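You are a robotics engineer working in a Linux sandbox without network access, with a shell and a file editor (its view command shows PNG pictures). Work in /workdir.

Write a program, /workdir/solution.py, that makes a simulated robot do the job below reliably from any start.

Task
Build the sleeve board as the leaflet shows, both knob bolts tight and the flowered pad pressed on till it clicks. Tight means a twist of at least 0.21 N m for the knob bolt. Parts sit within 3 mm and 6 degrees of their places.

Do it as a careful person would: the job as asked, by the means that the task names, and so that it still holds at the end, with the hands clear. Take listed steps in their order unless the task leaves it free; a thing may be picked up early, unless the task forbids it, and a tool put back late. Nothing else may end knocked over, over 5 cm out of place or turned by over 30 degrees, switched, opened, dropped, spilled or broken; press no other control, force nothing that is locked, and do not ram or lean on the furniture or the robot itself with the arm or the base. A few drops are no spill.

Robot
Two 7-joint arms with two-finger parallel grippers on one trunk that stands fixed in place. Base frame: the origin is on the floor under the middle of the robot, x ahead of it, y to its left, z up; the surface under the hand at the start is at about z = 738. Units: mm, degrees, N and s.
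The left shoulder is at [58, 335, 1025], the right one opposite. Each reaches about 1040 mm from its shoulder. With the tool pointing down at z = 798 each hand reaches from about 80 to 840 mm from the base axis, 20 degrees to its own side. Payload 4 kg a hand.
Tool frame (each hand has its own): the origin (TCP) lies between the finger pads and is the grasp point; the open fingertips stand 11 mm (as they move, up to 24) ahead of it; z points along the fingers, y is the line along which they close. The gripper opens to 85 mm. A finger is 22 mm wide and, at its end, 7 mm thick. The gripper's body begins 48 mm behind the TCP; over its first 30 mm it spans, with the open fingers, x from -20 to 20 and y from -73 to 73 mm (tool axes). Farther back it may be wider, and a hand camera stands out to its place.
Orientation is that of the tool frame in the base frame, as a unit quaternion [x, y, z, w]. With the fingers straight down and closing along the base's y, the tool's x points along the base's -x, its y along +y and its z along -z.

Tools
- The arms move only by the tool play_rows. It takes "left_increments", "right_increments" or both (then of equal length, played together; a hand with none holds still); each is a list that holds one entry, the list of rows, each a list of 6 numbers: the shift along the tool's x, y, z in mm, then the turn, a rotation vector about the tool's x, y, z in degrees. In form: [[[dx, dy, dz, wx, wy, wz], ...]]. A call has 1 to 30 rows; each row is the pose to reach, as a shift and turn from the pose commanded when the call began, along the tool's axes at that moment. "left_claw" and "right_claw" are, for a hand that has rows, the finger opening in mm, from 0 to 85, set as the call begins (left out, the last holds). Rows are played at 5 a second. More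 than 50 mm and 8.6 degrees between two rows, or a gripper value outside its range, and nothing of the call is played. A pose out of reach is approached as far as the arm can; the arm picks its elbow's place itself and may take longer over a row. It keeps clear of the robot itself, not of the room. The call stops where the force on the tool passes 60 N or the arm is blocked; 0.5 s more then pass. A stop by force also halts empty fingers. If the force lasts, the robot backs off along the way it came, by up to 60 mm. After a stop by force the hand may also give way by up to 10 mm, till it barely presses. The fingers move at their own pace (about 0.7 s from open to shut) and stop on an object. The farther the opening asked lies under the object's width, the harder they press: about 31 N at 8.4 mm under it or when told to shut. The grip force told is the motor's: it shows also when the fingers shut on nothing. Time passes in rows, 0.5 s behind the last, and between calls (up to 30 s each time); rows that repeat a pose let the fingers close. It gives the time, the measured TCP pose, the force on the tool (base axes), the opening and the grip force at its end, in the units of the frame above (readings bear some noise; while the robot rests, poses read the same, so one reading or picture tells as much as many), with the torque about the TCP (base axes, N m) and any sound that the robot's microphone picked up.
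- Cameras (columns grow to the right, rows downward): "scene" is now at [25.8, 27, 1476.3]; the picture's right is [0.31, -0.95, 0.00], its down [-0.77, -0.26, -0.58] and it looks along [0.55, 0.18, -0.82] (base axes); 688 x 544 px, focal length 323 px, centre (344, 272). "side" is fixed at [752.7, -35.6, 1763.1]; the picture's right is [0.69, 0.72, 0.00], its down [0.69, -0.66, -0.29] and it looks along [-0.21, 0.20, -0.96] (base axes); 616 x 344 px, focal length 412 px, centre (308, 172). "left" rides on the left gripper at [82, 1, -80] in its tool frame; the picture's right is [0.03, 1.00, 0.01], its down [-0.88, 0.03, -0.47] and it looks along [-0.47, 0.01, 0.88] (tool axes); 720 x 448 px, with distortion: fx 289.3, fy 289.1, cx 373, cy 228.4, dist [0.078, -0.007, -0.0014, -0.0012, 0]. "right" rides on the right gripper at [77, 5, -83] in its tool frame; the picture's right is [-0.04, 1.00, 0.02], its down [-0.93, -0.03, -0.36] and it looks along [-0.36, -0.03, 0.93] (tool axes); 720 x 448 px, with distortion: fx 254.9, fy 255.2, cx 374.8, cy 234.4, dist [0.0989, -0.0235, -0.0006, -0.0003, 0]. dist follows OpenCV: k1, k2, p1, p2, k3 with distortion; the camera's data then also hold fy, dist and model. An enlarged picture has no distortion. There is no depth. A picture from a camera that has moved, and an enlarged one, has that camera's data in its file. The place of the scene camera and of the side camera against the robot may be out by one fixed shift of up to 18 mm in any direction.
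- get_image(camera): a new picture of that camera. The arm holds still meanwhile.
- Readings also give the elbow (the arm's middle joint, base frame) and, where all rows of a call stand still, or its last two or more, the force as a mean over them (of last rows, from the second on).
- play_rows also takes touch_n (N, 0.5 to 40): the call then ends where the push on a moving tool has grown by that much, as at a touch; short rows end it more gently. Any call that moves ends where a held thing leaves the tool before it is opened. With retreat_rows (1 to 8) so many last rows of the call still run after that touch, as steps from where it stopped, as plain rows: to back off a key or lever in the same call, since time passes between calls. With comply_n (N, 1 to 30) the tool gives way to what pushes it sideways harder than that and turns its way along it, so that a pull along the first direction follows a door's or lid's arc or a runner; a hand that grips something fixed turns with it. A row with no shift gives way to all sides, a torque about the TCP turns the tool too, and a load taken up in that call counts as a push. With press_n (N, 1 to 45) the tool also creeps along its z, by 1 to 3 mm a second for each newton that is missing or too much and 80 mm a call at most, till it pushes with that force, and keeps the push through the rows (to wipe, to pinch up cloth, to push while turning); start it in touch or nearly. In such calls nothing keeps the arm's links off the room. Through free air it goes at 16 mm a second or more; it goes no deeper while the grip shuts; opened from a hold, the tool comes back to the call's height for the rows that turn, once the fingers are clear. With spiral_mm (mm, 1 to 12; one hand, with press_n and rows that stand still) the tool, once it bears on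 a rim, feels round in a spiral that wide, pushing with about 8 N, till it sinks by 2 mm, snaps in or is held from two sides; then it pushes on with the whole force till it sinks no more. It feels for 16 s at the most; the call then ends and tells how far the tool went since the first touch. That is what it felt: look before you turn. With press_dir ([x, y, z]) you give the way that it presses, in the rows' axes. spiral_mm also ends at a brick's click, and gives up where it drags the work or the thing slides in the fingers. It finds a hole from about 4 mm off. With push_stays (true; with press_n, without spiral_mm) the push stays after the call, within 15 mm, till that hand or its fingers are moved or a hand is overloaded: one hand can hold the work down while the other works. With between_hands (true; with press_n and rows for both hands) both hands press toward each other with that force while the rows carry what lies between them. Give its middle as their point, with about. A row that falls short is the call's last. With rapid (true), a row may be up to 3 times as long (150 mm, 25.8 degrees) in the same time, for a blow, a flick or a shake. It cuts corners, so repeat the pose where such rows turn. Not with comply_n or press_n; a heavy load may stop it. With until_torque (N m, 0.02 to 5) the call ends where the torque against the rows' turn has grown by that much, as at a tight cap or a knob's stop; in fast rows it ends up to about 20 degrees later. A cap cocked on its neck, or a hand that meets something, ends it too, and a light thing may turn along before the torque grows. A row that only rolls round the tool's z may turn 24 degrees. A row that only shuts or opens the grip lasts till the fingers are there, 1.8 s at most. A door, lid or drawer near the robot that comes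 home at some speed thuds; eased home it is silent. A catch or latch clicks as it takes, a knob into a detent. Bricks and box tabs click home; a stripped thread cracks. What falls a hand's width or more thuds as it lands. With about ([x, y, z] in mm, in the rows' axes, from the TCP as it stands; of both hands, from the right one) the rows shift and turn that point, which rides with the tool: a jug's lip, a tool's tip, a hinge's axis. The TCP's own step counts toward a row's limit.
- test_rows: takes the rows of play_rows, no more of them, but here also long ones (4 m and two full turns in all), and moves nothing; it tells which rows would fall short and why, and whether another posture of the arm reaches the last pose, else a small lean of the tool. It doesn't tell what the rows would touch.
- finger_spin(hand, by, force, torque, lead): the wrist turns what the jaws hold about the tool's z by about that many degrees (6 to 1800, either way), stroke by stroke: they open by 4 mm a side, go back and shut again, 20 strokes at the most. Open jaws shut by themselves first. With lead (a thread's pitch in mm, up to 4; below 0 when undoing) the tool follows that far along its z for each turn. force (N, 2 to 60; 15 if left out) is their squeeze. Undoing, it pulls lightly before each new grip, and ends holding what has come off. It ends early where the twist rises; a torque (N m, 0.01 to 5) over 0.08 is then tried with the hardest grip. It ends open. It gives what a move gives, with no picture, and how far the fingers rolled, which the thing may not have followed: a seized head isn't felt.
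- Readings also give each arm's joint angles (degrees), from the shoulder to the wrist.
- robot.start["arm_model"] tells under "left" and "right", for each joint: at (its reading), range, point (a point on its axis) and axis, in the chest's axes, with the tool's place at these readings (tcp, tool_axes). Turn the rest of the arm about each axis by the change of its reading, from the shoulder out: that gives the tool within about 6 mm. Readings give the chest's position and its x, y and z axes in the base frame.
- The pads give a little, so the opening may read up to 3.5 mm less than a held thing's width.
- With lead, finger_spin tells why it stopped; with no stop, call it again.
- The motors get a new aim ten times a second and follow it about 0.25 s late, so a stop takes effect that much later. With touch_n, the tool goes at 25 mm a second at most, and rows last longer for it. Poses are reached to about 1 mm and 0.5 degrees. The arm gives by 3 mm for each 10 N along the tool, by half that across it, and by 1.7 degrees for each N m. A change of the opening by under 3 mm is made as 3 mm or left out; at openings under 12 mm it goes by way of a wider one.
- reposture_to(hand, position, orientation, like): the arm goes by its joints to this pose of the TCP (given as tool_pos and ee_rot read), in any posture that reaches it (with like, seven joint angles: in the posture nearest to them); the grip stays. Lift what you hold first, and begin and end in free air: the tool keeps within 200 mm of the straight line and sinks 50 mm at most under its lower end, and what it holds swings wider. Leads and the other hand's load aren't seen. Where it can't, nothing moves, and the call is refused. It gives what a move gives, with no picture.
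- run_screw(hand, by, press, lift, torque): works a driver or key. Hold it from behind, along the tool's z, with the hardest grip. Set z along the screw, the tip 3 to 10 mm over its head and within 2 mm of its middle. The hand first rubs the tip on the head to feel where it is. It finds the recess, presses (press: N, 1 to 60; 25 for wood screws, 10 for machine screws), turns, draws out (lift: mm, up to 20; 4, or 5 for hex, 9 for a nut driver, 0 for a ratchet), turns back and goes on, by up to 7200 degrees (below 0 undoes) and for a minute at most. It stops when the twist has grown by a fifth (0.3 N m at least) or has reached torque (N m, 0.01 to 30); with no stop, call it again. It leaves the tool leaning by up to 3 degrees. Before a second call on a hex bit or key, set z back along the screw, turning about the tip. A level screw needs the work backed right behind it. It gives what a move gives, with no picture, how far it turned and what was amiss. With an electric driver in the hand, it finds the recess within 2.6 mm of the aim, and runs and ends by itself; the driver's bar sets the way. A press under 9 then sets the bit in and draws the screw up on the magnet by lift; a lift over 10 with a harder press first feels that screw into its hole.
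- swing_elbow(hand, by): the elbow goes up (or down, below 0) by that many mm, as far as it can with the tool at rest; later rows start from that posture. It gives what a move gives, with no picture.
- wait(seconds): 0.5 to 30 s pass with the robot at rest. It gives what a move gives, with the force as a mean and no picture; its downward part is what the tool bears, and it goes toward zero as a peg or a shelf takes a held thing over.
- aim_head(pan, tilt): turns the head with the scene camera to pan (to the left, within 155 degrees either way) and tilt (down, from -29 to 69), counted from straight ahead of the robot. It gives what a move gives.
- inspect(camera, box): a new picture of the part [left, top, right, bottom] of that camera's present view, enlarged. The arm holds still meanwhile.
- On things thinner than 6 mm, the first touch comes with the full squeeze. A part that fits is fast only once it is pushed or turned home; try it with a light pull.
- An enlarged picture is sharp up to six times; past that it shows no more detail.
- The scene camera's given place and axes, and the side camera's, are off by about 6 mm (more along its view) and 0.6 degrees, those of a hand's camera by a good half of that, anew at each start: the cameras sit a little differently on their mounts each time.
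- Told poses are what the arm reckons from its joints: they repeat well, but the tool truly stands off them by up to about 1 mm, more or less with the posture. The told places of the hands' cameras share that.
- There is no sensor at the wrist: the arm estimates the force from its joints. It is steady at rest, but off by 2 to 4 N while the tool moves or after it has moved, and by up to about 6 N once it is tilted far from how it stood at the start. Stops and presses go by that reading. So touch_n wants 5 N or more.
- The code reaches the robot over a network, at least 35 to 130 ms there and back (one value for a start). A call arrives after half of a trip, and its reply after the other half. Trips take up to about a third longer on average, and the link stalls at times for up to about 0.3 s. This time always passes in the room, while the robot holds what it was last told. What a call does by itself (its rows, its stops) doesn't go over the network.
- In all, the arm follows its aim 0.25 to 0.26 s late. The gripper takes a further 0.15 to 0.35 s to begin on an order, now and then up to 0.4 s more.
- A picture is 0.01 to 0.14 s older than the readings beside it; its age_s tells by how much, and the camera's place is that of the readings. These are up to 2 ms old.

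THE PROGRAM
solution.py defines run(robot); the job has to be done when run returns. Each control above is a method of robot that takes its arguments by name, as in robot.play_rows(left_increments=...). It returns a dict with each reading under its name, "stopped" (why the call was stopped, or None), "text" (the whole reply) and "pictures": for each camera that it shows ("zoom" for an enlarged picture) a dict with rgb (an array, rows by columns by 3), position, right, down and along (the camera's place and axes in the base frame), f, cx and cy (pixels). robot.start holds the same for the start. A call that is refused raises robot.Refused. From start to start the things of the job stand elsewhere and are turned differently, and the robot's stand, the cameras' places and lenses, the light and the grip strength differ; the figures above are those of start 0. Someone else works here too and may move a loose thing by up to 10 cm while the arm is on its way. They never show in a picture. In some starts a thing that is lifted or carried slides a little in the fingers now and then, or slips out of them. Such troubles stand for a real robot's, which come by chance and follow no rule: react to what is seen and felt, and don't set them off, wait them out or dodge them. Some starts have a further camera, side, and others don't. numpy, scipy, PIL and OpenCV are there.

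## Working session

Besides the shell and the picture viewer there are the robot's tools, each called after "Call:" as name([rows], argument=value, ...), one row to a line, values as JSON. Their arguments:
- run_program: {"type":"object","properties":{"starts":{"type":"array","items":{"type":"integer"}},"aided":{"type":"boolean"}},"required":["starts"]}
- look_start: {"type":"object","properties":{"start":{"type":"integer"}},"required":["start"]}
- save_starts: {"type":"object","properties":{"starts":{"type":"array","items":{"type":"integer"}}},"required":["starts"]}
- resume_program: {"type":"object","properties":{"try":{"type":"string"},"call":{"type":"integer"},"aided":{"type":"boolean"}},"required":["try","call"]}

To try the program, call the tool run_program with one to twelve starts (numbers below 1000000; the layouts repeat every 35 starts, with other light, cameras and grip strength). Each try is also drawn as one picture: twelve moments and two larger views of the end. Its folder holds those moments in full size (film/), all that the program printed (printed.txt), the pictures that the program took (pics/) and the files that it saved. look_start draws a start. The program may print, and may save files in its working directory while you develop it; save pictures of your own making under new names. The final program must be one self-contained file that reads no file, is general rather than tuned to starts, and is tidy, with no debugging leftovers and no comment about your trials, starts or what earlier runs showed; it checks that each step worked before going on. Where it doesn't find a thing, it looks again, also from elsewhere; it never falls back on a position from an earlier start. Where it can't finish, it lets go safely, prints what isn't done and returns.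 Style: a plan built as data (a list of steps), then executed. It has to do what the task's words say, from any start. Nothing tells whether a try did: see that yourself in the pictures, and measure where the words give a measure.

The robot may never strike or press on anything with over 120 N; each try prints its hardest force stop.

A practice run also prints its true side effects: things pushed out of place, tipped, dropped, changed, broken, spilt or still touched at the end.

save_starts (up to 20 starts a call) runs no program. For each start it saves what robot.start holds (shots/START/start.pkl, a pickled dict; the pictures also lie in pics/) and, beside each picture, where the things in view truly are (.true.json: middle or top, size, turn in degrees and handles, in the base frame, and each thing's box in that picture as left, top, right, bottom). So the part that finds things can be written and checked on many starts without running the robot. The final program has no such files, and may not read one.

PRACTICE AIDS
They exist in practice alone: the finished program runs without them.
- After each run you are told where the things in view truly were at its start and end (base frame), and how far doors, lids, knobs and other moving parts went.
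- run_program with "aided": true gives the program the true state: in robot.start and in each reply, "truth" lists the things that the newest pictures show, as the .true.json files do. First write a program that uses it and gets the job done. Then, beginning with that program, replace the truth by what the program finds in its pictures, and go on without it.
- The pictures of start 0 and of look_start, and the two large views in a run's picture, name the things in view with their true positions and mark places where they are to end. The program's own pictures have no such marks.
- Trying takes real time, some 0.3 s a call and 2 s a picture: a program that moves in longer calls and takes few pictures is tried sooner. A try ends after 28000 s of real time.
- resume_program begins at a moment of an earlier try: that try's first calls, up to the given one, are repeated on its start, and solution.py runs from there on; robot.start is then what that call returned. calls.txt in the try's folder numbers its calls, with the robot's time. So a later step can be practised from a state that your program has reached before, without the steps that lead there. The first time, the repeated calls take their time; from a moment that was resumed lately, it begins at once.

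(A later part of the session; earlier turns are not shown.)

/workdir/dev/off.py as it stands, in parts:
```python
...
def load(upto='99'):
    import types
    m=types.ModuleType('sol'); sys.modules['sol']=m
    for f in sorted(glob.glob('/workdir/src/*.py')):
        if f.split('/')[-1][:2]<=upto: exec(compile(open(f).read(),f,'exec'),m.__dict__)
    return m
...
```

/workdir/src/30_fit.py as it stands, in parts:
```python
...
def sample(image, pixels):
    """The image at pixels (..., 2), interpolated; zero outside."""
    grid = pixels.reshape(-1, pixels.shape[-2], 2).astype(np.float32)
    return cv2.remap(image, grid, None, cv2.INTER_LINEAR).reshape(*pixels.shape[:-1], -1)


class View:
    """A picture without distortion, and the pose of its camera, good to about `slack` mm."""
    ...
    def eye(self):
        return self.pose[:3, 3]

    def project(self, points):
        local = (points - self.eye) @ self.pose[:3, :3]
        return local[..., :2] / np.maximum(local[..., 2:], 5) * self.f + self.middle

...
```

```bash
cd /workdir && cat src/50_bench.py src/60_grasp.py src/72_calibrate.py
```

```text
# ---------------------------------------------------------------- what is where, and ways between

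class Bench:
    """The table and the things on it, as far as they are known."""

    def __init__(self, rig):
        self.rig = rig
        self.level, self.scale = 738.0, 0.96     # first guesses; both are measured
        self.edges = None                        # of the table top, as lines
        self.things = []
        self.built = []                          # the plank and what sits in its place on it

    @property
    def plank(self):
        return self.built[0]

    def loose(self, kind):
        return [thing for thing in self.things if thing.kind == kind and thing not in self.built]

    def inland(self, points):
        """How far each point is from the table's edge, negative beyond it."""
        return -(points[..., :2] @ self.edges[:, :2].T + self.edges[:, 2]).max(-1)

    def room(self, points, margins=0.0, but=(), table=True):
        """The least distance of the points from the table and from the things, up to 60 mm."""
        margins = np.broadcast_to(margins, len(points))
        least = min(60.0, (points[:, 2] - self.level - margins).min()) if table else 60.0
        for thing in self.things:
            near = norm(points - thing.centre) < thing.shape.radius + least + margins
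            if thing not in but and near.any():
                least = min(least, (thing.distance(points[near]) - margins[near]).min())
        return least

    def hand_room(self, arm, tool, opening, but=()):
        points, margins = arm.outside(opening)
        return self.room(apply(tool, points), margins, but)

    def room_on_way(self, arm, tool, opening):
        room = self.hand_room(arm, tool, opening, [arm.held])
        if arm.held:
            room = min(room, self.room(arm.held.at(tool @ arm.grip).point(arm.held.shape.cloud[::3]), but=[arm.held]))
        return room

    def ways(self, arm, goal):
        """Ways to the goal, the low ones first: straight, then up, across and down."""
        start = arm.tool
        stride, turn = (24, 6) if arm.held else (42, 8)
        reach = max(715, norm(arm.to_wrist(start)), norm(arm.to_wrist(goal)))
        for nearer, long_way, height in itertools.product((0, 130), (False, True), (0, 110, 150, 200, 260, 340)):
            stops = [start, *(shifted(T, Z * max(self.level + height - T[2, 3], 0) - X * nearer * (T[0, 3] > 480))
                              for T in (start, goal)), goal]
            way = [T for i in range(3) for T in between(stops[i], stops[i + 1], stride, turn, long_way and i == 1)]
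            yield [arm.within_reach(T, reach) for T in way]

    def way_to(self, arm, goal, opening):
        needed = min(25, *(self.room_on_way(arm, T, opening) - 2 for T in (arm.tool, goal)))
        for way in self.ways(arm, goal):
            ends = np.array([arm.tool[:3, 3], goal[:3, 3]])
            wanted = (min(25 if arm.held else 45, needed + 0.15 * norm(ends - T[:3, 3]).min()) for T in way)
            if all(self.room_on_way(arm, T, opening) >= room for T, room in zip(way, wanted)) \
                    and arm.follow(way, arm.joints) is not None:
                return way
        return None

    def travel(self, arm, goal, opening=None):
        widest = max(arm.opening, opening or 0)
        way = self.way_to(arm, goal, widest)
        if not way:
            self.rest(arm, anew=True)
            way = self.way_to(arm, goal, widest)
        if not way:
            raise Trouble(f"the {arm.name} arm finds no free way")
        if arm.play(way, opening):
            raise Trouble(f"the {arm.name} arm was stopped on its way")

    def rest(self, arm, anew=False):
        """Takes the hand to the side, from where its camera overlooks the table."""
        if apart(arm.tool, arm.watch) > 10:
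            way = self.way_to(arm, arm.watch, arm.opening)
            if not way:
                rise = shifted(arm.tool, Z * max(arm.watch[2, 3] - arm.tool[2, 3], 0))
                way, anew = [arm.within_reach(T, arm.REACH) for T in between(arm.tool, rise, 25, 8)], True
            arm.play(way)
        if np.abs(arm.joints - arm.watch_joints).max() > (8 if anew else 25):
            arm.reposture(arm.watch, arm.watch_joints)


# ---------------------------------------------------------------- choosing a hand and a grasp

@dataclass
class Grasp:
    tool: np.ndarray       # where the tool takes the thing
    grip: np.ndarray       # the thing's pose in the tool frame
    width: float
    cost: float


@dataclass
class Transfer:
    arm: Arm
    grasp: Grasp
    opening: float         # of the fingers as they come down
    goal: np.ndarray       # the thing's pose where it is let go
    cost: float


def pinch(point, yaw, pitch, roll, sink, width):
    """The tool pose whose pads close on `point` and reach `sink` below it."""
    cos, sin = np.cos(np.radians(pitch)), max(abs(np.sin(np.radians(pitch))), 1e-6)
    chord = min(22 / cos, sink / (sin * cos))
    ahead = 1 if pitch >= 0 else -1
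    lowest = np.array([-ahead * (chord / 2 - sink * sin / cos), 0, sink])
    R = rot(Y * pitch)
    return pose(downward(yaw) @ rot(X * roll), point) @ pose(R, lowest - R @ (-11 * ahead, 0, fingertip(width)))


def grasps(thing, makeshift=False):
    """The ways to take a thing as it lies, each with a cost for how unsure it is.

    Makeshift grasps are good enough to move the thing on the table, not to fit it.
    """
    def grasp(held, local, yaw, pitch, sink, width, cost, roll=0):
        """Yaw and pitch count in the thing's frame; for a lying rod, from its heading."""
        frame = held.pose
        if held.kind in ("dowel", "bolt") and held.lies:
            frame = flat(0, 0, 0, heading(-held.pose[:3, 2]))
        point = apply(inverse(frame), held.point(local))
        tool = frame @ pinch(point, yaw, pitch, roll, sink * thing.scale, width * thing.scale)
        return Grasp(tool, inverse(tool) @ held.pose, width * thing.scale, cost)

    all_round = range(0, 360, 15)
    if thing.kind == "washer":
        for yaw, pitch, sink in itertools.product(all_round, spread(30, 15), (3.2, 1.5)):
            if sink > 2 or not pitch:
                yield grasp(thing, (0, 0, 1.5), yaw, pitch, sink, 24, abs(pitch) / 15 + (sink < 2))
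    elif thing.kind == "dowel" and not thing.lies:
        for yaw, pitch in itertools.product(all_round, spread(45, 15)):
            yield grasp(thing, (0, 0, 30), yaw, pitch, 12, 12, (pitch / 40) ** 2)
    elif thing.kind == "dowel":
        upended = thing.at(thing.pose @ pose(rot(X * 180), Z * DOWEL_H * thing.scale))
        for held, pitch, z, sink in itertools.product((thing, upended), spread(60, 15), (28, 33), (4.7, 8)):
            cost = (pitch / 60) ** 2 + ((held.tilt - pitch) / 60) ** 2 + (z - 28) / 20 + (8 - sink) / 10
            yield grasp(held, (0, 0, z), 0, pitch, sink, 12, cost)
            yield grasp(held, (0, 0, z), 180, -pitch, sink, 12, cost + 0.5)
    elif thing.kind == "bolt" and not thing.lies:
        for yaw, pitch in itertools.product(all_round, (-45, -30)):
            yield grasp(thing, KNOB, yaw, pitch, 11, 29, 0)
    elif thing.kind == "bolt":
        for pitch, sink in itertools.product(range(0, 71, 10), (11, 7)):
            cost = ((pitch - 45) / (90 if makeshift else 25)) ** 2 + (11 - sink) / 8
            yield grasp(thing, KNOB, 0, pitch, sink, 29, cost)
            yield grasp(thing, KNOB, 180, -pitch, sink, 29, cost + (0.2 if makeshift else 3))
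    else:
        middle, z, sink, width, taper = {"riser": (67, 48, 13, 43.6, 0), "board": (133, 10, 8, 60.7, 0.094),
                                         "pad": (200, 9, 7, 53.7, 0.095)}[thing.kind]
        for yaw, pitch, off, roll in itertools.product((0, 180), spread(45, 15), spread(30, 15), spread(8, 4)):
            cost = (pitch / 40) ** 2 + (off / 25) ** 2 + abs(roll) / 3
            yield grasp(thing, (middle + off, 0, z), yaw, pitch, sink - 0.55 * abs(roll), width - taper * off, cost, roll)
        if makeshift and thing.kind == "board":
            for yaw, pitch in itertools.product(all_round, (15, 30, 45)):
                yield grasp(thing, (STUDS[0], 0, BOARD_H + 3), yaw, pitch, 2.2, 7.5, 3 + (pitch / 40) ** 2)


def spun(goal, thing_pose, tilt=0.0):
    """The thing on the goal's origin with its axis at this tilt, in every turn about the vertical."""
    axis = thing_pose[:3, 2]
    wanted = Z * np.cos(np.radians(tilt)) + towards(heading(axis)) * np.sin(np.radians(tilt))
    R = rot(swing(axis, wanted)) @ thing_pose[:3, :3]
    return [pose(rot(Z * yaw) @ R, goal[:3, 3]) for yaw in range(0, 360, 15)]


def best_transfer(bench, thing, goals, makeshift=False):
    """The surest way for one hand to take the thing to one of goals(its pose), or None."""
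    def crowding(room):
        return np.inf if room < 0.8 else max(0.0, 1 - room / 5) ** 2

    def picking(arm, grasp):
        tool = shifted(grasp.tool, Z * 1.5 * (thing.kind == "washer"))
        shut = bench.hand_room(arm, tool, grasp.width, [thing])
        options = [(crowding(min(shut, bench.hand_room(arm, tool, grasp.width + gap, [thing]))) + extra,
                    grasp.width + gap) for gap, extra in ((18, 0), (12, 0.15), (7, 0.5)) if shut > 0]
        return min(options, default=(np.inf, 0))

    rooms = {}

    def placing(arm, tool, width):
        key = arm.name, round(width), (tool * (20, 20, 20, 0.5)).round().astype(int).tobytes()
        if key not in rooms:
            raised = shifted(tool, Z * 4)
            rooms[key] = min(bench.hand_room(arm, raised, width + gap, [thing]) for gap in (0, 14))
        return crowding(rooms[key])

    choices = list(grasps(thing, makeshift))
    tools = np.array([grasp.tool for grasp in choices])
    ranked = [(strain + grasp.cost + 0.1 * norm(grasp.tool[:3, 0] - arm.tool[:3, 0]), arm, grasp)
              for arm in bench.rig.arms for grasp, strain in zip(choices, arm.strain(tools))]
    best = Transfer(None, None, 0, None, np.inf)
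    for cost, arm, grasp in sorted(ranked, key=lambda entry: entry[0]):
        if cost >= best.cost:
            break
        ends = np.array(goals(grasp.tool @ grasp.grip))
        end_tools = ends @ inverse(grasp.grip)
        strains = np.maximum(arm.strain(end_tools), arm.strain(pose(p=Z * 30) @ end_tools))
        if cost + strains.min() >= best.cost:
            continue
        crowded, opening = picking(arm, grasp)
        for i in strains.argsort():
            total = cost + crowded + strains[i]
            if total < best.cost:
                total += placing(arm, end_tools[i], grasp.width)
                total += 0.05 * norm(end_tools[i, :3, 0] - grasp.tool[:3, 0])
            if total < best.cost:
                best = Transfer(arm, grasp, opening, ends[i], total)
    return best if best.arm else None


def stopover(bench, thing, goals):
    """Goals on the bare table for a thing that no hand can take straight to its place."""
    def resting(thing_pose):
        poses = np.array(spun(np.eye(4), thing_pose, LYING_BOLT * (thing.kind == "bolt")))
        for T in poses:
            T[:3, 3] = -np.r_[thing.at(T).centre[:2], -3 * thing.scale * (thing.kind == "bolt") - 0.5]
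        return poses

    def moved(poses, spots):
        return (np.array([pose(p=spot) for spot in spots])[:, None] @ poses).reshape(-1, 4, 4)

    spots = box(range(280, 800, 30), range(-450, 600, 30), [bench.level])
    spots = spots[[bench.inland(spot) > 45 and bench.room(spot[None] + Z * 17, but=[thing]) > 16 for spot in spots]]
    laid = resting(thing.pose)
    poses = moved(laid, spots)
    costs = 0.5 * np.maximum(0, 1 - np.repeat(bench.inland(spots), len(laid)) / 100)
    onward, hither = [np.full(len(poses), np.inf)], [np.full(len(poses), np.inf)]
    for arm in bench.rig.arms:
        for grasp in grasps(thing.at(laid[0])):
            if grasp.cost < 1.5:
                end = arm.strain(np.array(goals(grasp.tool @ grasp.grip)) @ inverse(grasp.grip)).min()
                onward.append(grasp.cost + end + arm.strain(poses @ inverse(grasp.grip)))
        usable = [(grasp.cost + arm.strain(grasp.tool[None])[0], grasp) for grasp in grasps(thing, True)]
        for cost, grasp in sorted(usable, key=lambda entry: entry[0])[:40]:
            hither.append(cost + arm.strain(poses @ inverse(thing.pose) @ grasp.tool))
    costs += np.min(onward, axis=0) + np.min(hither, axis=0) + norm(poses[:, :3, 3] - thing.pose[:3, 3]) / 2000
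    start, best, trials = thing.pose, (np.inf, None), 0
    for i in costs.argsort()[:np.isfinite(costs).sum()]:
        points = thing.at(poses[i]).point(thing.shape.cloud[::5])
        if costs[i] + 0.8 > best[0] or trials > 40:
            break
        if bench.inland(points).min() < 15 or bench.room(points, but=[thing], table=False) < 18:
            continue

        def there(thing_pose, i=i):
            if thing.kind in ("dowel", "washer"):
                return spun(poses[i], thing_pose)
            return [poses[i]]

        trials += 1
        first = best_transfer(bench, thing, there, True)
        thing.pose = poses[i]
        second = first and best_transfer(bench, thing, goals)
        thing.pose = start
        if second and first.cost + second.cost < best[0]:
            best = first.cost + second.cost, there
    return best[1]


# ---------------------------------------------------------------- measuring the cameras' true places

def looking_at(arm, point, yaw, pitch, distance, aside=0):
    """The tool pose that has the point so far ahead of the hand's camera, and so far to its right."""
    R = downward(yaw) @ rot(Y * pitch)
    return pose(R, point - R @ apply(arm.camera.seat, (aside, 0, distance)))


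def register(thing, view, reach, others):
    """A copy of the thing, shifted and sized so that it matches one view, and how well it does."""
    copies = [Thing(thing.kind, thing.shape, shifted(thing.pose, (thing.centre - thing.pose[:3, 3]) * -growth),
                    thing.scale * (1 + growth)) for growth in spread(0.09, 0.03)]
    copy = max(copies, key=lambda copy: search(copy, [view], reach, 3, others))
    fit([Body([copy], (5, 5, 0), (0.4, 0.4, 2))], [view], others, (4, 2.5, 1.5, 1, 0.5), scale=0.03)
    return copy, match(copy, [view], others)


def calibrate_hand(bench, arm, thing, spot):
    """Looks at a thing from several sides; that gives its place, its size and the camera's seat."""
    others = [other for other in bench.things if other is not thing]
    arm.camera.correction = np.eye(4)
    views, seen, yaws = [], [], []
    for turn, *view_from in ((-5, 25, 380, 0), (-100, 10, 220, 40), (-60, -15, 260, -110), (-30, 20, 230, 130),
                             (10, 25, 230, -130), (35, -10, 260, 110), (65, 25, 210, 0), (100, -5, 230, -40)):
        point = thing.point(spot)
        yaw = heading(point - arm.shoulder) + turn * arm.side
        tool = arm.within_reach(looking_at(arm, point, yaw, *view_from), 705)
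        if np.isinf(arm.strain(tool[None])[0]) or bench.hand_room(arm, tool, 85) < 35:
            continue
        bench.travel(arm, tool, 85)
        view = arm.camera.look(point, 100)
        copy, quality = register(thing, view, 32, others)
        if quality > 0.6:
            views.append(view)
            seen.append(apply(inverse(view.pose), copy.point(spot)) / copy.scale)
            yaws.append(copy.pose[:3, 0])
    if len(views) < 4:
        raise Trouble(f"the {arm.name} camera does not find the {thing.kind}")
    rows = np.vstack([np.c_[view.told[:3, :3], view.told[:3, :3] @ point, -np.eye(3)] for view, point in zip(views, seen)]
                     + [np.eye(3, 7) * 0.15])
    answer = np.linalg.lstsq(rows, np.r_[np.ravel([-view.told[:3, 3] for view in views]), 0, 0, 0], rcond=None)[0]
    thing.scale = answer[3]
    thing.pose = flat(*answer[4:], heading(np.mean(yaws, axis=0))) @ pose(p=-np.array(spot) * thing.scale)
    for view in views:
        view.pose = view.told @ pose(p=answer[:3])
    fit([Body([thing], (5, 5, 5), (0, 0, 1))], views, others, (2.5, 1.5, 1, 0.6, 0.4, 0.3), 0.02, (5, 0.4))
    if match(thing, views, others) < 0.6:
        raise Trouble(f"the pictures of the {thing.kind} disagree")
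    seats = [inverse(view.told) @ view.pose for view in views]
    arm.camera.correction = pose(rot(np.mean([rotvec(T) for T in seats], axis=0)), np.mean(seats, axis=0)[:3, 3])


def calibrate_head(bench, view, rough_plank, known):
    """Finds the scene camera's true place from things that the hands' cameras have measured."""
    relative = inverse(rough_plank.pose) @ view.pose
    relative[:3, 3] *= bench.plank.scale / rough_plank.scale
    view.pose = bench.plank.pose @ relative
    fit([Body([thing], (0.2, 0.2, 0.1), (0, 0, 0.1)) for thing in known], [view], bench.things,
        (5, 3, 2, 1, 0.6, 0.4), mount=(10, 0.7))
    bench.rig.head.correction = inverse(view.told) @ view.pose
```

```bash
cd /workdir && cat src/80_handling.py dev/e6.py dev/truth.py dev/trace.py dev/off.py dev/lg.py dev/restore.py dev/e7.py
```

```text
# ---------------------------------------------------------------- taking, setting down, pushing

TOUCH = 6.0   # N


def views_of(bench, points, margin):
    """Enlarged pictures of the points from every camera that has a free sight of some of them."""
    points = np.atleast_2d(points)
    cameras = (bench.rig.head, *(arm.camera for arm in bench.rig.arms))
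    return [camera.look(points, margin) for camera in cameras if camera.sees(points)]


def some_points(thing):
    return thing.point(thing.shape.cloud[::len(thing.shape.cloud) // 40 + 1])


def freedom(thing):
    """How a loose thing may differ from its guessed pose."""
    if thing.lies:
        return Body([thing], (3, 3, 3), (4, 4, 20 * (thing.kind != "dowel")), thing.pose[:3, :3])
    return Body([thing], (4, 4, 0.3), (0.1, 0.1, 3 * (not thing.shape.is_round)))


def turn_knob_to_match(bolt, views, others):
    poses = [bolt.pose @ pose(rot(Z * angle)) for angle in spread(30, 12)]
    bolt.pose = max(poses, key=lambda T: match(bolt.at(T), views, [other for other in others if other is not bolt]))


def examine(bench, thing):
    """Measures a loose thing anew; it must be near where it was last seen."""
    views = views_of(bench, some_points(thing), 12)
    search(thing, views, 6, 0 if thing.shape.is_round and not thing.lies else 6, bench.things)
    if thing.kind == "bolt":
        turn_knob_to_match(thing, views, bench.things)
    fit([freedom(thing)], views, bench.things, (2.5, 1.5, 1, 0.6, 0.4))
    if match(thing, views, bench.things) < 0.6:
        raise Trouble(f"the {thing.kind} is not where it was seen")


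def lower(arm, goal):
    """Goes to the goal slowly; True if something was touched before it."""
    return bool(arm.line_to(goal, 4.5, touch_n=TOUCH))


def pick(bench, thing, goals, makeshift=False):
    """Takes the thing up with a grasp that suits one of the goals."""
    hover = None
    for _ in range(4):
        transfer = best_transfer(bench, thing, goals, makeshift)
        if not transfer:
            raise Trouble(f"no hand can take the {thing.kind} as it lies")
        arm, grasp = transfer.arm, transfer.grasp
        rise = max(bench.level + 95 - grasp.tool[2, 3], 40)
        if hover is not None and apart(arm.tool, shifted(grasp.tool, Z * rise)) < 70:
            break
        hover = arm.within_reach(shifted(grasp.tool, Z * rise), arm.REACH)
        bench.rest(bench.rig.other(arm))
        bench.travel(arm, hover, max(transfer.opening, 60))
        examine(bench, thing)
    else:
        raise Trouble(f"the {thing.kind} does not keep still")
    arm.line_to(shifted(grasp.tool, Z * 25), opening=transfer.opening, touch_n=2 * TOUCH)
    if lower(arm, shifted(grasp.tool, Z * 2)):
        raise Trouble(f"the fingers met something on their way to the {thing.kind}")
    arm.centre_on(grasp.tool, 0.5)
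    arm.set_fingers(0)
    if not -4.5 < arm.opening - grasp.width < 3:
        raise Trouble(f"the fingers missed the {thing.kind}")
    arm.held, arm.grip = thing, inverse(arm.tool) @ grasp.tool @ grasp.grip
    arm.grip[1] = grasp.grip[1]
    arm.grip[:3, :3] = Rotation.from_matrix(arm.grip[:3, :3]).as_matrix()
    arm.play([arm.within_reach(shifted(arm.tool, Z * z), arm.REACH) for z in (2, 5, 10, 18, 28, 40)])
    return transfer


def measure_grip(bench, arm, seat, reach):
    """Sees how the held thing sits in the fingers, and where the work stands below it."""
    held, axes = arm.held, arm.tool[:3, :3]
    points = some_points(held)
    views = views_of(bench, np.vstack([points[norm((points - seat)[:, :2]) < 170], seat]), 30)
    pads = apply(arm.tool, Z * (fingertip(arm.opening) - 6))
    if reach:
        search(held, views, reach, 2 * reach, bench.things, axes.T[[2, 0, 1]], pads)
    bodies = [Body([held], (2, 0.5, 2), (1, 3, 1), axes, pads), Body(bench.built, (1, 1, 0.05), (0, 0, 0.3))]
    fit(bodies, views, bench.things, (2, 1.2, 0.8, 0.5, 0.3))
    arm.grip = inverse(arm.tool) @ held.pose
    if match(held, views, bench.things) < 0.5:
        raise Trouble(f"the {held.kind} does not sit in the fingers as it should")


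def line_up(bench, arm, goal, gap):
    """Holds the thing `gap` above its goal on the work, checked by the cameras."""
    on_plank = inverse(bench.plank.pose) @ goal

    def tool_at(height):
        target = shifted(bench.plank.pose @ on_plank, Z * height)
        if arm.held.shape.is_round:
            target = spun(target, arm.held.pose)[0]
        return target @ inverse(arm.grip)

    bench.travel(arm, shifted(goal, Z * (gap + 25)) @ inverse(arm.grip))
    measure_grip(bench, arm, goal[:3, 3] + Z * gap, 6)
    lower(arm, tool_at(gap + 5))
    measure_grip(bench, arm, goal[:3, 3] + Z * gap, 0)
    arm.line_to(tool_at(gap))
    arm.centre_on(tool_at(gap), point=arm.grip[:3, 3])
    return tool_at(0)


def push(arm, depth, force):
    """Pushes straight down till the tool has sunk by `depth` or bears `force`, then eases off.

    The arm bends sideways under the load; each step is aimed so as to make up for that.
    Returns how far the tool got.
    """
    start, rest = arm.tool[:3, 3], arm.force
    for _ in range(70):
        sunk, load = start[2] - arm.tool[2, 3], arm.force - rest
        if sunk > depth or load[2] > force:
            break
        drift = (start - arm.tool[:3, 3]) * (1, 1, 0)
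        ahead = -arm.give() @ Z * 4.5 if load[2] > 2.5 else -1.5 * Z
        held_back = norm(load[:2]) > 4 and drift @ load < 0
        if arm.play([shifted(arm.tool, ahead + (0 if held_back else 0.7) * drift)] * 2):
            break
    sunk = start[2] - arm.tool[2, 3]
    arm.shift(arm.give() @ Z * max(arm.force[2] - rest[2] - 2, 0))
    return sunk


def let_go(arm, rise=40):
    arm.held = None
    arm.set_fingers(arm.opening + 14)
    arm.play([arm.within_reach(T, arm.REACH) for T in between(arm.tool, shifted(arm.tool, Z * rise), 10, 8)])


def fingertips_on(bench, point, but, opening=0, sink=0.01, pitches=(0, 15, -15, 30, -30)):
    """The hand and the tool pose that best bring the fingertips to a point."""
    choices = []
    for arm in bench.rig.arms:
        angles = list(itertools.product(heading(arm.tool[:3, 0]) + np.arange(0, 360, 15), pitches))
        tools = np.array([pinch(point, yaw, pitch, 0, sink, opening) for yaw, pitch in angles])
        for (_, pitch), tool, strain in zip(angles, tools, arm.strain(pose(p=Z * 10) @ tools)):
            choices.append((strain + abs(pitch) / 20 + apart(tool, arm.tool) / 2000, arm, tool))
    for cost, arm, tool in sorted(choices, key=lambda choice: choice[0]):
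        if np.isfinite(cost) and bench.hand_room(arm, tool, opening, but) > 2:
            return arm, tool
    raise Trouble("no hand reaches the work")


def press(bench, thing, local, depth, force):
    """Presses on a point of a thing with the shut fingers; returns the height at which they ended."""
    arm, tool = fingertips_on(bench, thing.point(local), [thing])
    bench.rest(bench.rig.other(arm))
    bench.travel(arm, shifted(tool, Z * 25))
    arm.set_fingers(0)
    if lower(arm, shifted(tool, Z * 3)):
        arm.shift(Z * 5)
    arm.centre_on(shifted(tool, Z * (arm.tool[2, 3] - tool[2, 3])), 0.7)
    above = arm.tool[2, 3] - tool[2, 3]
    sunk = push(arm, above + depth, force) - above
    arm.shift(Z * 25)
    return thing.point(local)[2] - sunk


def lay_aside(bench, thing, goals):
    """Moves the thing to a better place on the table."""
    transfer = pick(bench, thing, goals, makeshift=True)
    arm, tool = transfer.arm, transfer.goal @ inverse(transfer.arm.grip)
    bench.travel(arm, shifted(tool, Z * 35))
    lower(arm, tool)
    let_go(arm)


def steadying(bench, arm, board):
    """The cost and the pose for a hand to hold the board's free end, clear of the hand on the knobs."""
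    angles = list(itertools.product((225, 250, 305), (0, 180), spread(45, 15)))
    tools = np.array([board.pose @ pinch(np.array([x, 0, 8]) * board.scale, yaw, pitch, 0, 10, 48)
                      for x, yaw, pitch in angles])
    best = np.inf, None
    for tool, strain in zip(tools, arm.strain(pose(p=Z * 20) @ tools)):
        points = apply(tool, arm.outside(70)[0])
        leeway = min(norm((points - board.point((x, 0, 0)))[:, :2]).min() for x in BOLT_HOLES)
        cost = strain + max(0, 175 - leeway) / 40 + angle_between(tool[:3, 2], -Z) / 200
        if leeway > 130 and cost < best[0] and bench.hand_room(arm, tool, 70, [board]) > 8:
            best = cost, tool
    return best

def run(robot):
    rig=Rig(robot); b=Bench(rig); t0=time.time()
    from_truth(b,robot.start['truth'])
    for arm in rig.arms: b.rest(arm); P(arm.joints,arm.watch_joints)
    rig.aim_head(4,55)
    vs=[rig.head.mosaic(box((210,960),(-560,660),(738,)))]+[a.camera.look() for a in rig.arms]
    def truth(): return rig.call('get_image',camera='scene')['truth']+[t for t in robot.start['truth'] if t['name'] in('hardware stand','leaflet')]
    tr=truth(); from_truth(b,tr)
    data=[pack(v) for v in vs]; pickle.dump((data,tr,None),open('survey.pkl','wb'))
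    stand=b.loose('stand')[0]
    for t in(b.plank,stand):
        c,q=register(t,vs[0],32,[]); P('rough',show(c),c.scale,q); t.pose,t.scale=c.pose,c.scale
    rough=b.plank.at(b.plank.pose)
    calibrate_hand(b,rig.left,b.plank,(60,0,18)); b.rest(rig.left); calibrate_hand(b,rig.right,stand,(0,0,30)); b.rest(rig.right)
    b.level,b.scale=b.plank.pose[2,3],b.plank.scale
    P('level',b.level,stand.pose[2,3],'scale',b.scale,stand.scale)
    calibrate_head(b,vs[0],rough,[b.plank,stand]); P('head',match(b.plank,vs[:1]),match(stand,vs[:1]))
    cams=(rig.head,rig.left.camera,rig.right.camera)
    for c in cams: P(c.name,c.correction[:3,3],rotvec(c.correction))
    pickle.dump((data,tr,dict(corr=[c.correction for c in cams],level=b.level,scale=b.scale)),open('survey.pkl','wb'))
    for t in b.things: t.scale=b.scale if t.kind!='leaflet' else 1
    P('time',time.time()-t0,time.process_time())
    for t in b.loose('bolt'):
        vs=views_of(b,t.centre,60)
        c=[t.at(turned(t.pose,Z*a,t.centre)) for a in range(0,360,15)]
        t.pose=max(c,key=lambda c:search(c,vs,4,8)).pose
    def save(): pickle.dump(([(t.kind,t.pose,t.scale,t in b.built) for t in b.things],b.level,b.scale,[c.correction for c in cams]),open('state%d.pkl'%DEV.n,'wb'))
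    def seat(x,z): return pose(b.plank.pose[:3,:3],b.plank.point((x,0,z)))
    def tz(t):
        rig.call('get_image',camera='scene'); x=min([x for x in DEV.truth if KINDS.get(x['name'])==t.kind],key=lambda x:norm((x['centre']-t.centre)*(1,1,.5)))
        P('TRUE',t.kind,b.plank.local(np.array(x['centre'])),(np.array(x['foot_top_z'])-b.level)/b.scale,x['yaw'],x['tilt']); t.pose=shifted(t.pose,Z*(x['centre'][2]-t.centre[2]))
    def put(kind,x,z,gap,force):
        goals=lambda Pz:spun(seat(x,z),Pz) if SHAPES[kind].is_round else [seat(x,z)]
        t=min(b.loose(kind),key=lambda t:getattr(best_transfer(b,t,goals),'cost',99))
        save()
        for k in range(4):
            try:
                tr=best_transfer(b,t,goals)
                if not tr or tr.cost>2.6:
                    t1=time.process_time(); g=stopover(b,t,goals); P('stopover',g and g(t.pose)[0][:3,3],time.process_time()-t1); lay_aside(b,t,g)
                tr=pick(b,t,goals); line_up(b,tr.arm,tr.goal,gap); break
            except Trouble as e:
                P('TROUBLE',e)
                if k==3 or 'sit in' in str(e): raise
                for a in rig.arms: a.held=None; a.set_fingers(60); b.rest(a)
                rig.call('get_image',camera='scene')
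                x_=min([x for x in DEV.truth if KINDS.get(x['name'])==t.kind and min([norm(x['centre']-o.centre) for o in b.things if o is not t])>6],key=lambda x:norm(x['centre']-t.centre)); P(x_)
                vs=[rig.head.mosaic(box((210,960),(-560,660),(738,)))]; pickle.dump(([pack(v) for v in vs],truth(),dict(corr=[c.correction for c in cams],level=b.level,scale=b.scale)),open('survey%d.pkl'%DEV.n,'wb'))
                t.pose=pose(rot(Z*x_['yaw'])@rot(Y*x_['tilt'])); t.pose=shifted(t.pose,x_['centre']-t.centre)
                if t.lies:
                    vs=views_of(b,t.centre,60); t.pose=max([t.at(turned(t.pose,Z*a,t.centre)) for a in range(0,360,15)],key=lambda c:search(c,vs,2,8)).pose
        arm=tr.arm; push(arm,gap-.5,force); let_go(arm); t.pose=pose(tr.goal[:3,:3],seat(x,z)[:3,3]); b.built.append(t); tz(t); return t
    b.edges=ConvexHull(np.vstack([t.point(t.shape.cloud)[:,:2]+d for t in b.things for d in((-25,0),(0,50),(0,-50))])).equations
    for x in DOWEL_HOLES:
        t=put('dowel',x,11,9,16); press(b,t,(0,0,40),30,42); tz(t)
    t=put('riser',0,20,27,16); press(b,t,(77.5,0,60),30,30); tz(t)
    for x in DOWEL_HOLES:
        t=put('dowel',x,71,9,16); press(b,t,(0,0,40),30,42); tz(t)
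    top=b.plank.local(t.point((0,0,40)))[2]
    t=put('board',0,80,top-77,16); press(b,t,(90,0,16),30,50); tz(t)
    for x in BOLT_HOLES: t=put('washer',x,95.5,3,4)
    for x in BOLT_HOLES:
        t=put('bolt',x,18,81,8)
        arm,tool=fingertips_on(b,t.point((0,0,98)),[t],29,5,(0,)); b.rest(rig.other(arm)); b.travel(arm,shifted(tool,Z*30),40); lower(arm,tool); arm.centre_on(tool); save()
        for k in range(5):
            r=rig.call('finger_spin',hand=arm.name,by=1800,force=25,torque=0.3,lead=1.0); P(arm.tool[:3,3]-tool[:3,3],arm.read('torque'),arm.opening,r['clock']); tz(t)
            if r['stopped']: break
        arm.shift(Z*40)
    t=put('pad',0,98,7,12)
    for x in STUDS: press(b,t,(x,0,18),12,48); tz(t)
    for arm in rig.arms: b.rest(arm)
    rig.head.look(t.centre,150); P('time',time.time()-t0,time.process_time(),DEV.pics)
KINDS={'base plank':'plank','riser block':'riser','tapered board':'board','dowel':'dowel','washer':'washer','flowered pad':'pad','knob bolt':'bolt','hardware stand':'stand','leaflet':'leaflet'}
def from_truth(bench,truth,rng=np.random.RandomState(0)):
    th=list({(t['name'],tuple(t['centre'])):t for t in truth}.values())
    p=[t for t in th if t['name']=='base plank'][0]; s=p['size'][0]/380; bench.scale=s; bench.level=(p['foot_top_z'][0]+p['foot_top_z'][1]+p['centre'][2]-27*s)/3
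    bench.things=[]
    for t in th:
        k=KINDS.get(t['name'])
        if k is None: continue
        R=rot(Z*t['yaw'])
        if k=='leaflet':
            w,d,h=t['size']
            if (R@Y)[0]<0: R=rot(Z*180)@R
            pts=np.vstack([box((-w/2,w/2),(-d/2,d/2),(-h/2,)),box((-w/2,w/2),(-d/2+.45*h,d/2),(h/2,))])
            bench.things.append(Thing(k,Shape([Solid(pts,False)]),pose(R,t['centre']))); continue
        if t['tilt']>5: R=rot(Z*(rng.rand()*360 if k=='bolt' else 180))@rot(Y*t['tilt'])
        c=np.array(t['centre']); sh=SHAPES[k]; T=pose(R,c-R@sh.centre*s)
        if abs(t['foot_top_z'][0]-bench.level)<2 and t['tilt']<5: T[2,3]=bench.level
        bench.things.append(Thing(k,sh,T,s))
    bench.built=[t for t in bench.things if t.kind=='plank']

# ---- dev tracing
import pickle,time,sys
np.set_printoptions(precision=2,suppress=True,linewidth=250)
class DEV: n=0; rig=None; truth={}; log=None; bench=None; pics=0; keep=True
_LOG=open('log.txt','w')
def P(*a): print('[%d]'%DEV.n,*a,flush=True,file=_LOG)
def show(t): return '%s%s y%.1f t%.1f'%(t.kind,t.centre.round(1),heading(t.pose[:3,0]),t.tilt)
def pack(v): return dict(rgb=cv2.imencode('.png',np.clip(v.rgb,0,255).astype(np.uint8))[1],f=v.f,cx=v.middle[0]+.5,cy=v.middle[1]+.5,position=v.told[:3,3],right=v.told[:3,0],down=v.told[:3,1],along=v.told[:3,2],pose=v.pose,slack=v.slack,hands=[(h.pose,[s.corners for s in h.shape.solids]) for h in v.hands])
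def true_of(t):
    c=[x for x in DEV.truth if KINDS.get(x['name'])==t.kind]
    if not c: return ''
    x=min(c,key=lambda x:norm(x['centre']-t.centre)); return ' true%s y%d t%d'%([int(a) for a in x['centre']],x['yaw'],x['tilt'])
_call=Rig.call
def call(self,control,**k):
    DEV.n+=1; DEV.rig=self; r=_call(self,control,**k)
    if 'truth' in r: DEV.truth=r['truth']
    if control=='inspect': DEV.pics+=1
    if control not in('inspect','get_image'):
        ex=[l for l in r['text'].split('\n') if l and not l.startswith(('left_','right_','chest','head pan','clock','left joints','right joints','stops so far')) and 'mean' not in l]
        if ex: P('  !',control,ex)
        if DEV.log is not None:
            a,p0=DEV.log[0]; DEV.log.append('%.1f,%.1f,%.1f:%.0f,%.0f,%.0f'%(*(a.tool[:3,3]-p0),*a.force))
    return r
Rig.call=call
_push=push
def push(arm,*a,**k):
    DEV.log=[(arm,arm.tool[:3,3])]; f=arm.force
    try: r=_push(arm,*a,**k)
    finally: P('  push',np.array(a),f,' '.join(DEV.log[1:])); DEV.log=None
    return r
_match=match
def match(thing,views,others=()):
    r=_match(thing,views,others); who=sys._getframe(1).f_code.co_name
    if who in('examine','measure_grip','calibrate_hand','measure_seated'):
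        P(' ',who,show(thing),true_of(thing),'m%.2f'%r,['%.2f'%_match(thing,[v],others) for v in views])
        if who=='calibrate_hand': pickle.dump(([pack(v) for v in views],thing.kind,thing.pose,thing.scale),open('cal_%s.pkl'%thing.kind,'wb'))
        ims=[]
        for v in views:
            im=np.clip(v.rgb,0,255).astype(np.uint8)
            for t in {thing,*(DEV.bench.built if DEV.bench else [])}:
                for a,b in v.project(v.contour(t,others)[0]): im[int(round(b)),int(round(a))]=(0,255,0) if t is thing else (0,200,255)
            ims.append(np.pad(im[:560,:,::-1],((0,max(0,560-im.shape[0])),(0,0),(0,0))))
        if ims: cv2.imwrite('f%04d_%s.jpg'%(DEV.n,thing.kind),np.hstack(ims),[cv2.IMWRITE_JPEG_QUALITY,92])
    return r
_mg=measure_grip
def measure_grip(bench,arm,*a):
    g=arm.grip.copy(); p=bench.plank.pose.copy()
    try: return _mg(bench,arm,*a)
    finally: P('   grip change',arm.grip[:3,3]-g[:3,3],rotvec(arm.grip@inverse(g)),'plank',bench.plank.pose[:3,3]-p[:3,3],'open',arm.opening)
_pick=pick
def pick(bench,thing,*a,**k):
    t=_pick(bench,thing,*a,**k); P('picked',thing.kind,t.arm.name,'cost %.1f lean %.0f open %.1f of %.1f'%(t.cost,norm(yaw_and_lean(t.grasp.tool)[1]),t.arm.opening,t.grasp.width),'F',t.arm.read('gripper_force')); return t
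_lu=line_up
def line_up(bench,arm,goal,gap):
    T=_lu(bench,arm,goal,gap); P('lined up, miss',apply(arm.tool,arm.grip[:3,3])-apply(T,arm.grip[:3,3])-Z*gap,rotvec(arm.tool@inverse(T))); return T
_bi=Bench.__init__
def bi(self,rig): _bi(self,rig); DEV.bench=self
Bench.__init__=bi
"""offline helpers: load modules, fake robot from a saved start"""
import glob,pickle,sys,time
import numpy as np
np.set_printoptions(precision=2,suppress=True,linewidth=200)
def load(upto='99'):
    import types
    m=types.ModuleType('sol'); sys.modules['sol']=m
    for f in sorted(glob.glob('/workdir/src/*.py')):
        if f.split('/')[-1][:2]<=upto: exec(compile(open(f).read(),f,'exec'),m.__dict__)
    return m
class Fake:
    class Refused(Exception): pass
    def __init__(s,n): s.start=pickle.load(open(f'/workdir/shots/{n}/start.pkl','rb'))
    def get_image(s,camera): return {'pictures':{camera:s.start['pictures'][camera]}}
def use(g,upto='99'):
    m=load(upto); g.update({k:v for k,v in m.__dict__.items() if not k.startswith('__')}); return m
def pic(path):
    import json,cv2
    d=json.load(open(path+'.json')); d['rgb']=cv2.imread(path+'.png')[:,:,::-1].copy(); return d
def draw(v,things,k=1,col=(0,255,0)):
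    import cv2
    im=cv2.resize(np.clip(v.rgb,0,255).astype(np.uint8),None,fx=k,fy=k,interpolation=cv2.INTER_CUBIC)
    for t in things:
        for a,b in (v.project(v.contour(t,things)[0])+.5)*k-.5: im[int(round(b)),int(round(a))]=col
    return im[:,:,::-1].copy()
def unpack(m,d,corr=None):
    import cv2
    d=dict(d); d['rgb']=cv2.imdecode(d['rgb'],1)
    v=m.View(d,np.eye(4) if corr is None else corr,d['slack'],[m.Thing('hand',m.Shape([m.Solid(c) for c in cs]),p) for p,cs in d['hands']])
    return v
import sys,re
# usage: lg.py run from to [regex]; compacts push logs
f,a,b=sys.argv[1],int(sys.argv[2]),int(sys.argv[3]); rx=sys.argv[4] if len(sys.argv)>4 else ''
for l in open(f'/workdir/runs/{f}/log.txt'):
    m=re.match(r'\[(\d+)\]',l)
    if m and not a<=int(m.group(1))<=b: continue
    if not re.search(rx,l) or "['stops so far: 1'] " in l: continue
    if 'push [' in l and 'full' not in sys.argv: l=re.sub(r'\S+,\S+,-?(\S+):\S+,\S+,(\S+)',r'\1:\2',l)
    print(re.sub(' +',' ',l.rstrip())[:420])

def restore(robot,path):
    rig=Rig(robot); b=Bench(rig)
    th,b.level,b.scale,cs=pickle.load(open(path,'rb'))[:4]
    for c,T in zip((rig.head,rig.left.camera,rig.right.camera),cs): c.correction=T
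    for k,T,s,built in th:
        if k not in SHAPES: continue
        t=Thing(k,SHAPES[k],T,s); b.things.append(t)
        if built: b.built.append(t)
    b.built.sort(key=lambda t:t.kind!='plank')
    return rig,b

def run(robot):
    import glob
    rig,b=restore(robot,sorted(glob.glob('/workdir/runs/017_start0/state5*'))[0])
    arm=min(rig.arms,key=lambda a:a.tool[2,3]); h=arm.name; o=rig.other(arm)
    c,T=steadying(b,o,[t for t in b.things if t.kind=='board'][0]); print(h,c,yaw_and_lean(T))
    b.travel(o,shifted(T,Z*40),70); lower(o,T); o.centre_on(T); o.set_fingers(0); print(o.opening,o.force)
    def show(r,tag):
        t=robot.get_image(camera=h)['truth']; b=max([x for x in t if 'bolt' in x['name']],key=lambda x:x['centre'][2]); p=[x for x in t if 'plank' in x['name']][0]
        print(tag,r.get('fingers rolled'),r.get('strokes'),(r['stopped'] or '')[:60],r.get('heard'),r[h+'_torque'][2],b['yaw'],b['centre'][2],p['yaw'],r['clock'])
    def rows(a,n=1,**k): return robot.play_rows(**{h+'_increments':[[[0,0,0,0,0,a]]*n]},**k)
    for tq in(.3,.4,.5,.6,.7,.85,1.0,1.3,1.7,2.5):
        show(robot.finger_spin(hand=h,by=60,force=25,torque=tq,lead=1),tq)
```

```bash
cd /workdir && ls runs && ls runs/*/survey*.pkl && cat > /tmp/v.py <<'E'
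import pickle,cv2,sys
d,tr,c=pickle.load(open(sys.argv[1],'rb'))
im=cv2.imdecode(d[0]['rgb'],1)[:,:,::-1]
cv2.imwrite('/tmp/m.png',im)
import numpy as np
if len(d)>1: cv2.imwrite('/tmp/h.png',np.hstack([cv2.imdecode(x['rgb'],1)[:,:,::-1] for x in d[1:]]))
E
python3 /tmp/v.py runs/017_start0/survey.pkl; df -h /workdir | tail -1; du -sh runs
```

```text
003_start0
005_start0
006_start0
006_start35
006_start70
007_start0
008_start0
009_start0
010_start0
011_start0
012_start17
013_start0
013_start17
013_start20
014_start0
014_start17
015_start0
015_start9
016_start0
016_start9
017_start0
017_start12
017_start29
017_start3
018_start0
019_start0
runs/013_start0/survey.pkl
runs/013_start17/survey.pkl
runs/013_start20/survey.pkl
runs/014_start0/survey.pkl
runs/014_start17/survey.pkl
runs/015_start0/survey.pkl
runs/015_start9/survey.pkl
runs/016_start0/survey.pkl
runs/016_start9/survey.pkl
runs/017_start0/survey.pkl
runs/017_start0/survey644.pkl
runs/017_start12/survey.pkl
runs/017_start29/survey.pkl
runs/017_start29/survey616.pkl
runs/017_start29/survey630.pkl
runs/017_start29/survey644.pkl
runs/017_start3/survey.pkl
runs/017_start3/survey616.pkl
runs/017_start3/survey637.pkl
runs/017_start3/survey658.pkl
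/dev/vda        252G  2.6G   79G   4% /
842M	runs
```

View /tmp/m.png

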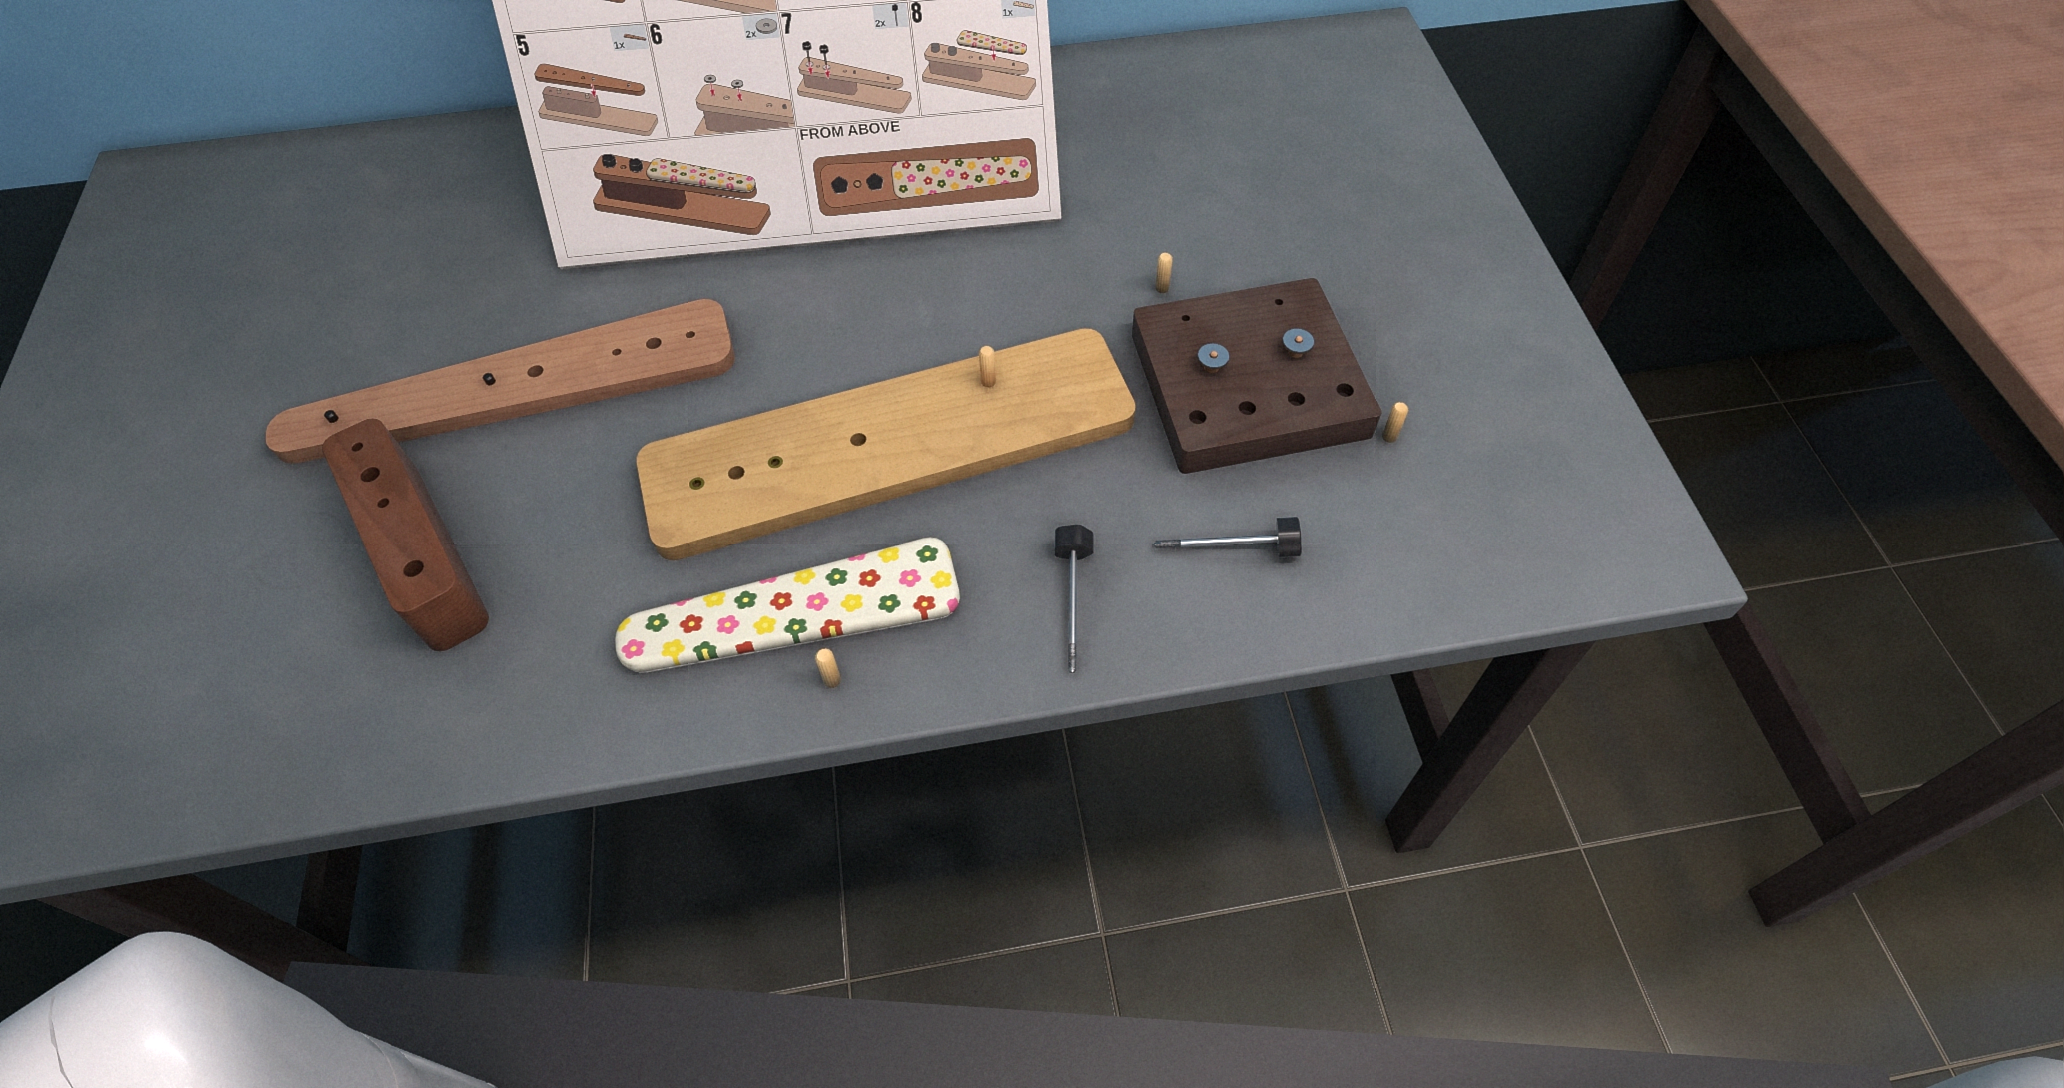

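View /tmp/h.png

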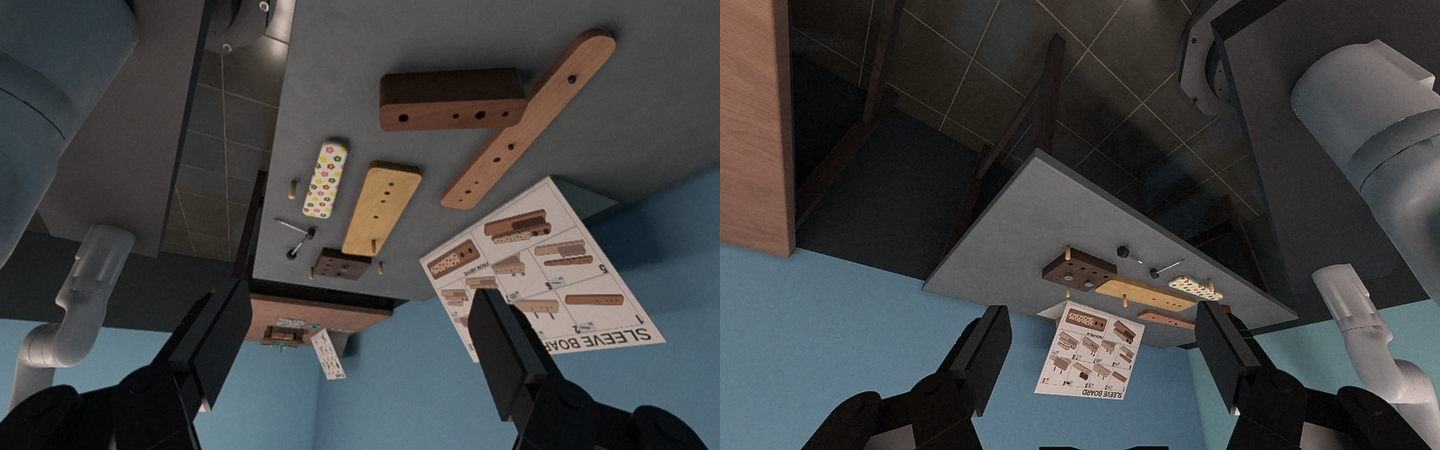

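```bash
cd /workdir && cat > /tmp/mm.py <<'E'
import pickle,cv2,sys,numpy as np
sys.path.insert(0,'dev'); from off import *; use(globals())
ims=[]
for n in range(35):
    p=pickle.load(open(f'shots/{n}/start.pkl','rb'))['pictures']['scene']
    v=View(p,np.eye(4),1,[])
    xs=np.linspace(1000,230,200); ys=np.linspace(700,-600,340)
    g=np.stack([*np.meshgrid(xs,ys,indexing='ij'),np.full((200,340),738)],-1)
    ims.append(sample(p['rgb'],v.project(g))[:,:,::-1].copy()); cv2.putText(ims[-1],str(n),(3,195),0,.5,(0,255,0))
cv2.imwrite('/tmp/m.png',np.vstack([np.hstack(ims[i:i+5]) for i in range(0,35,5)]))
E
python3 /tmp/mm.py
```

```text
(no output)
```

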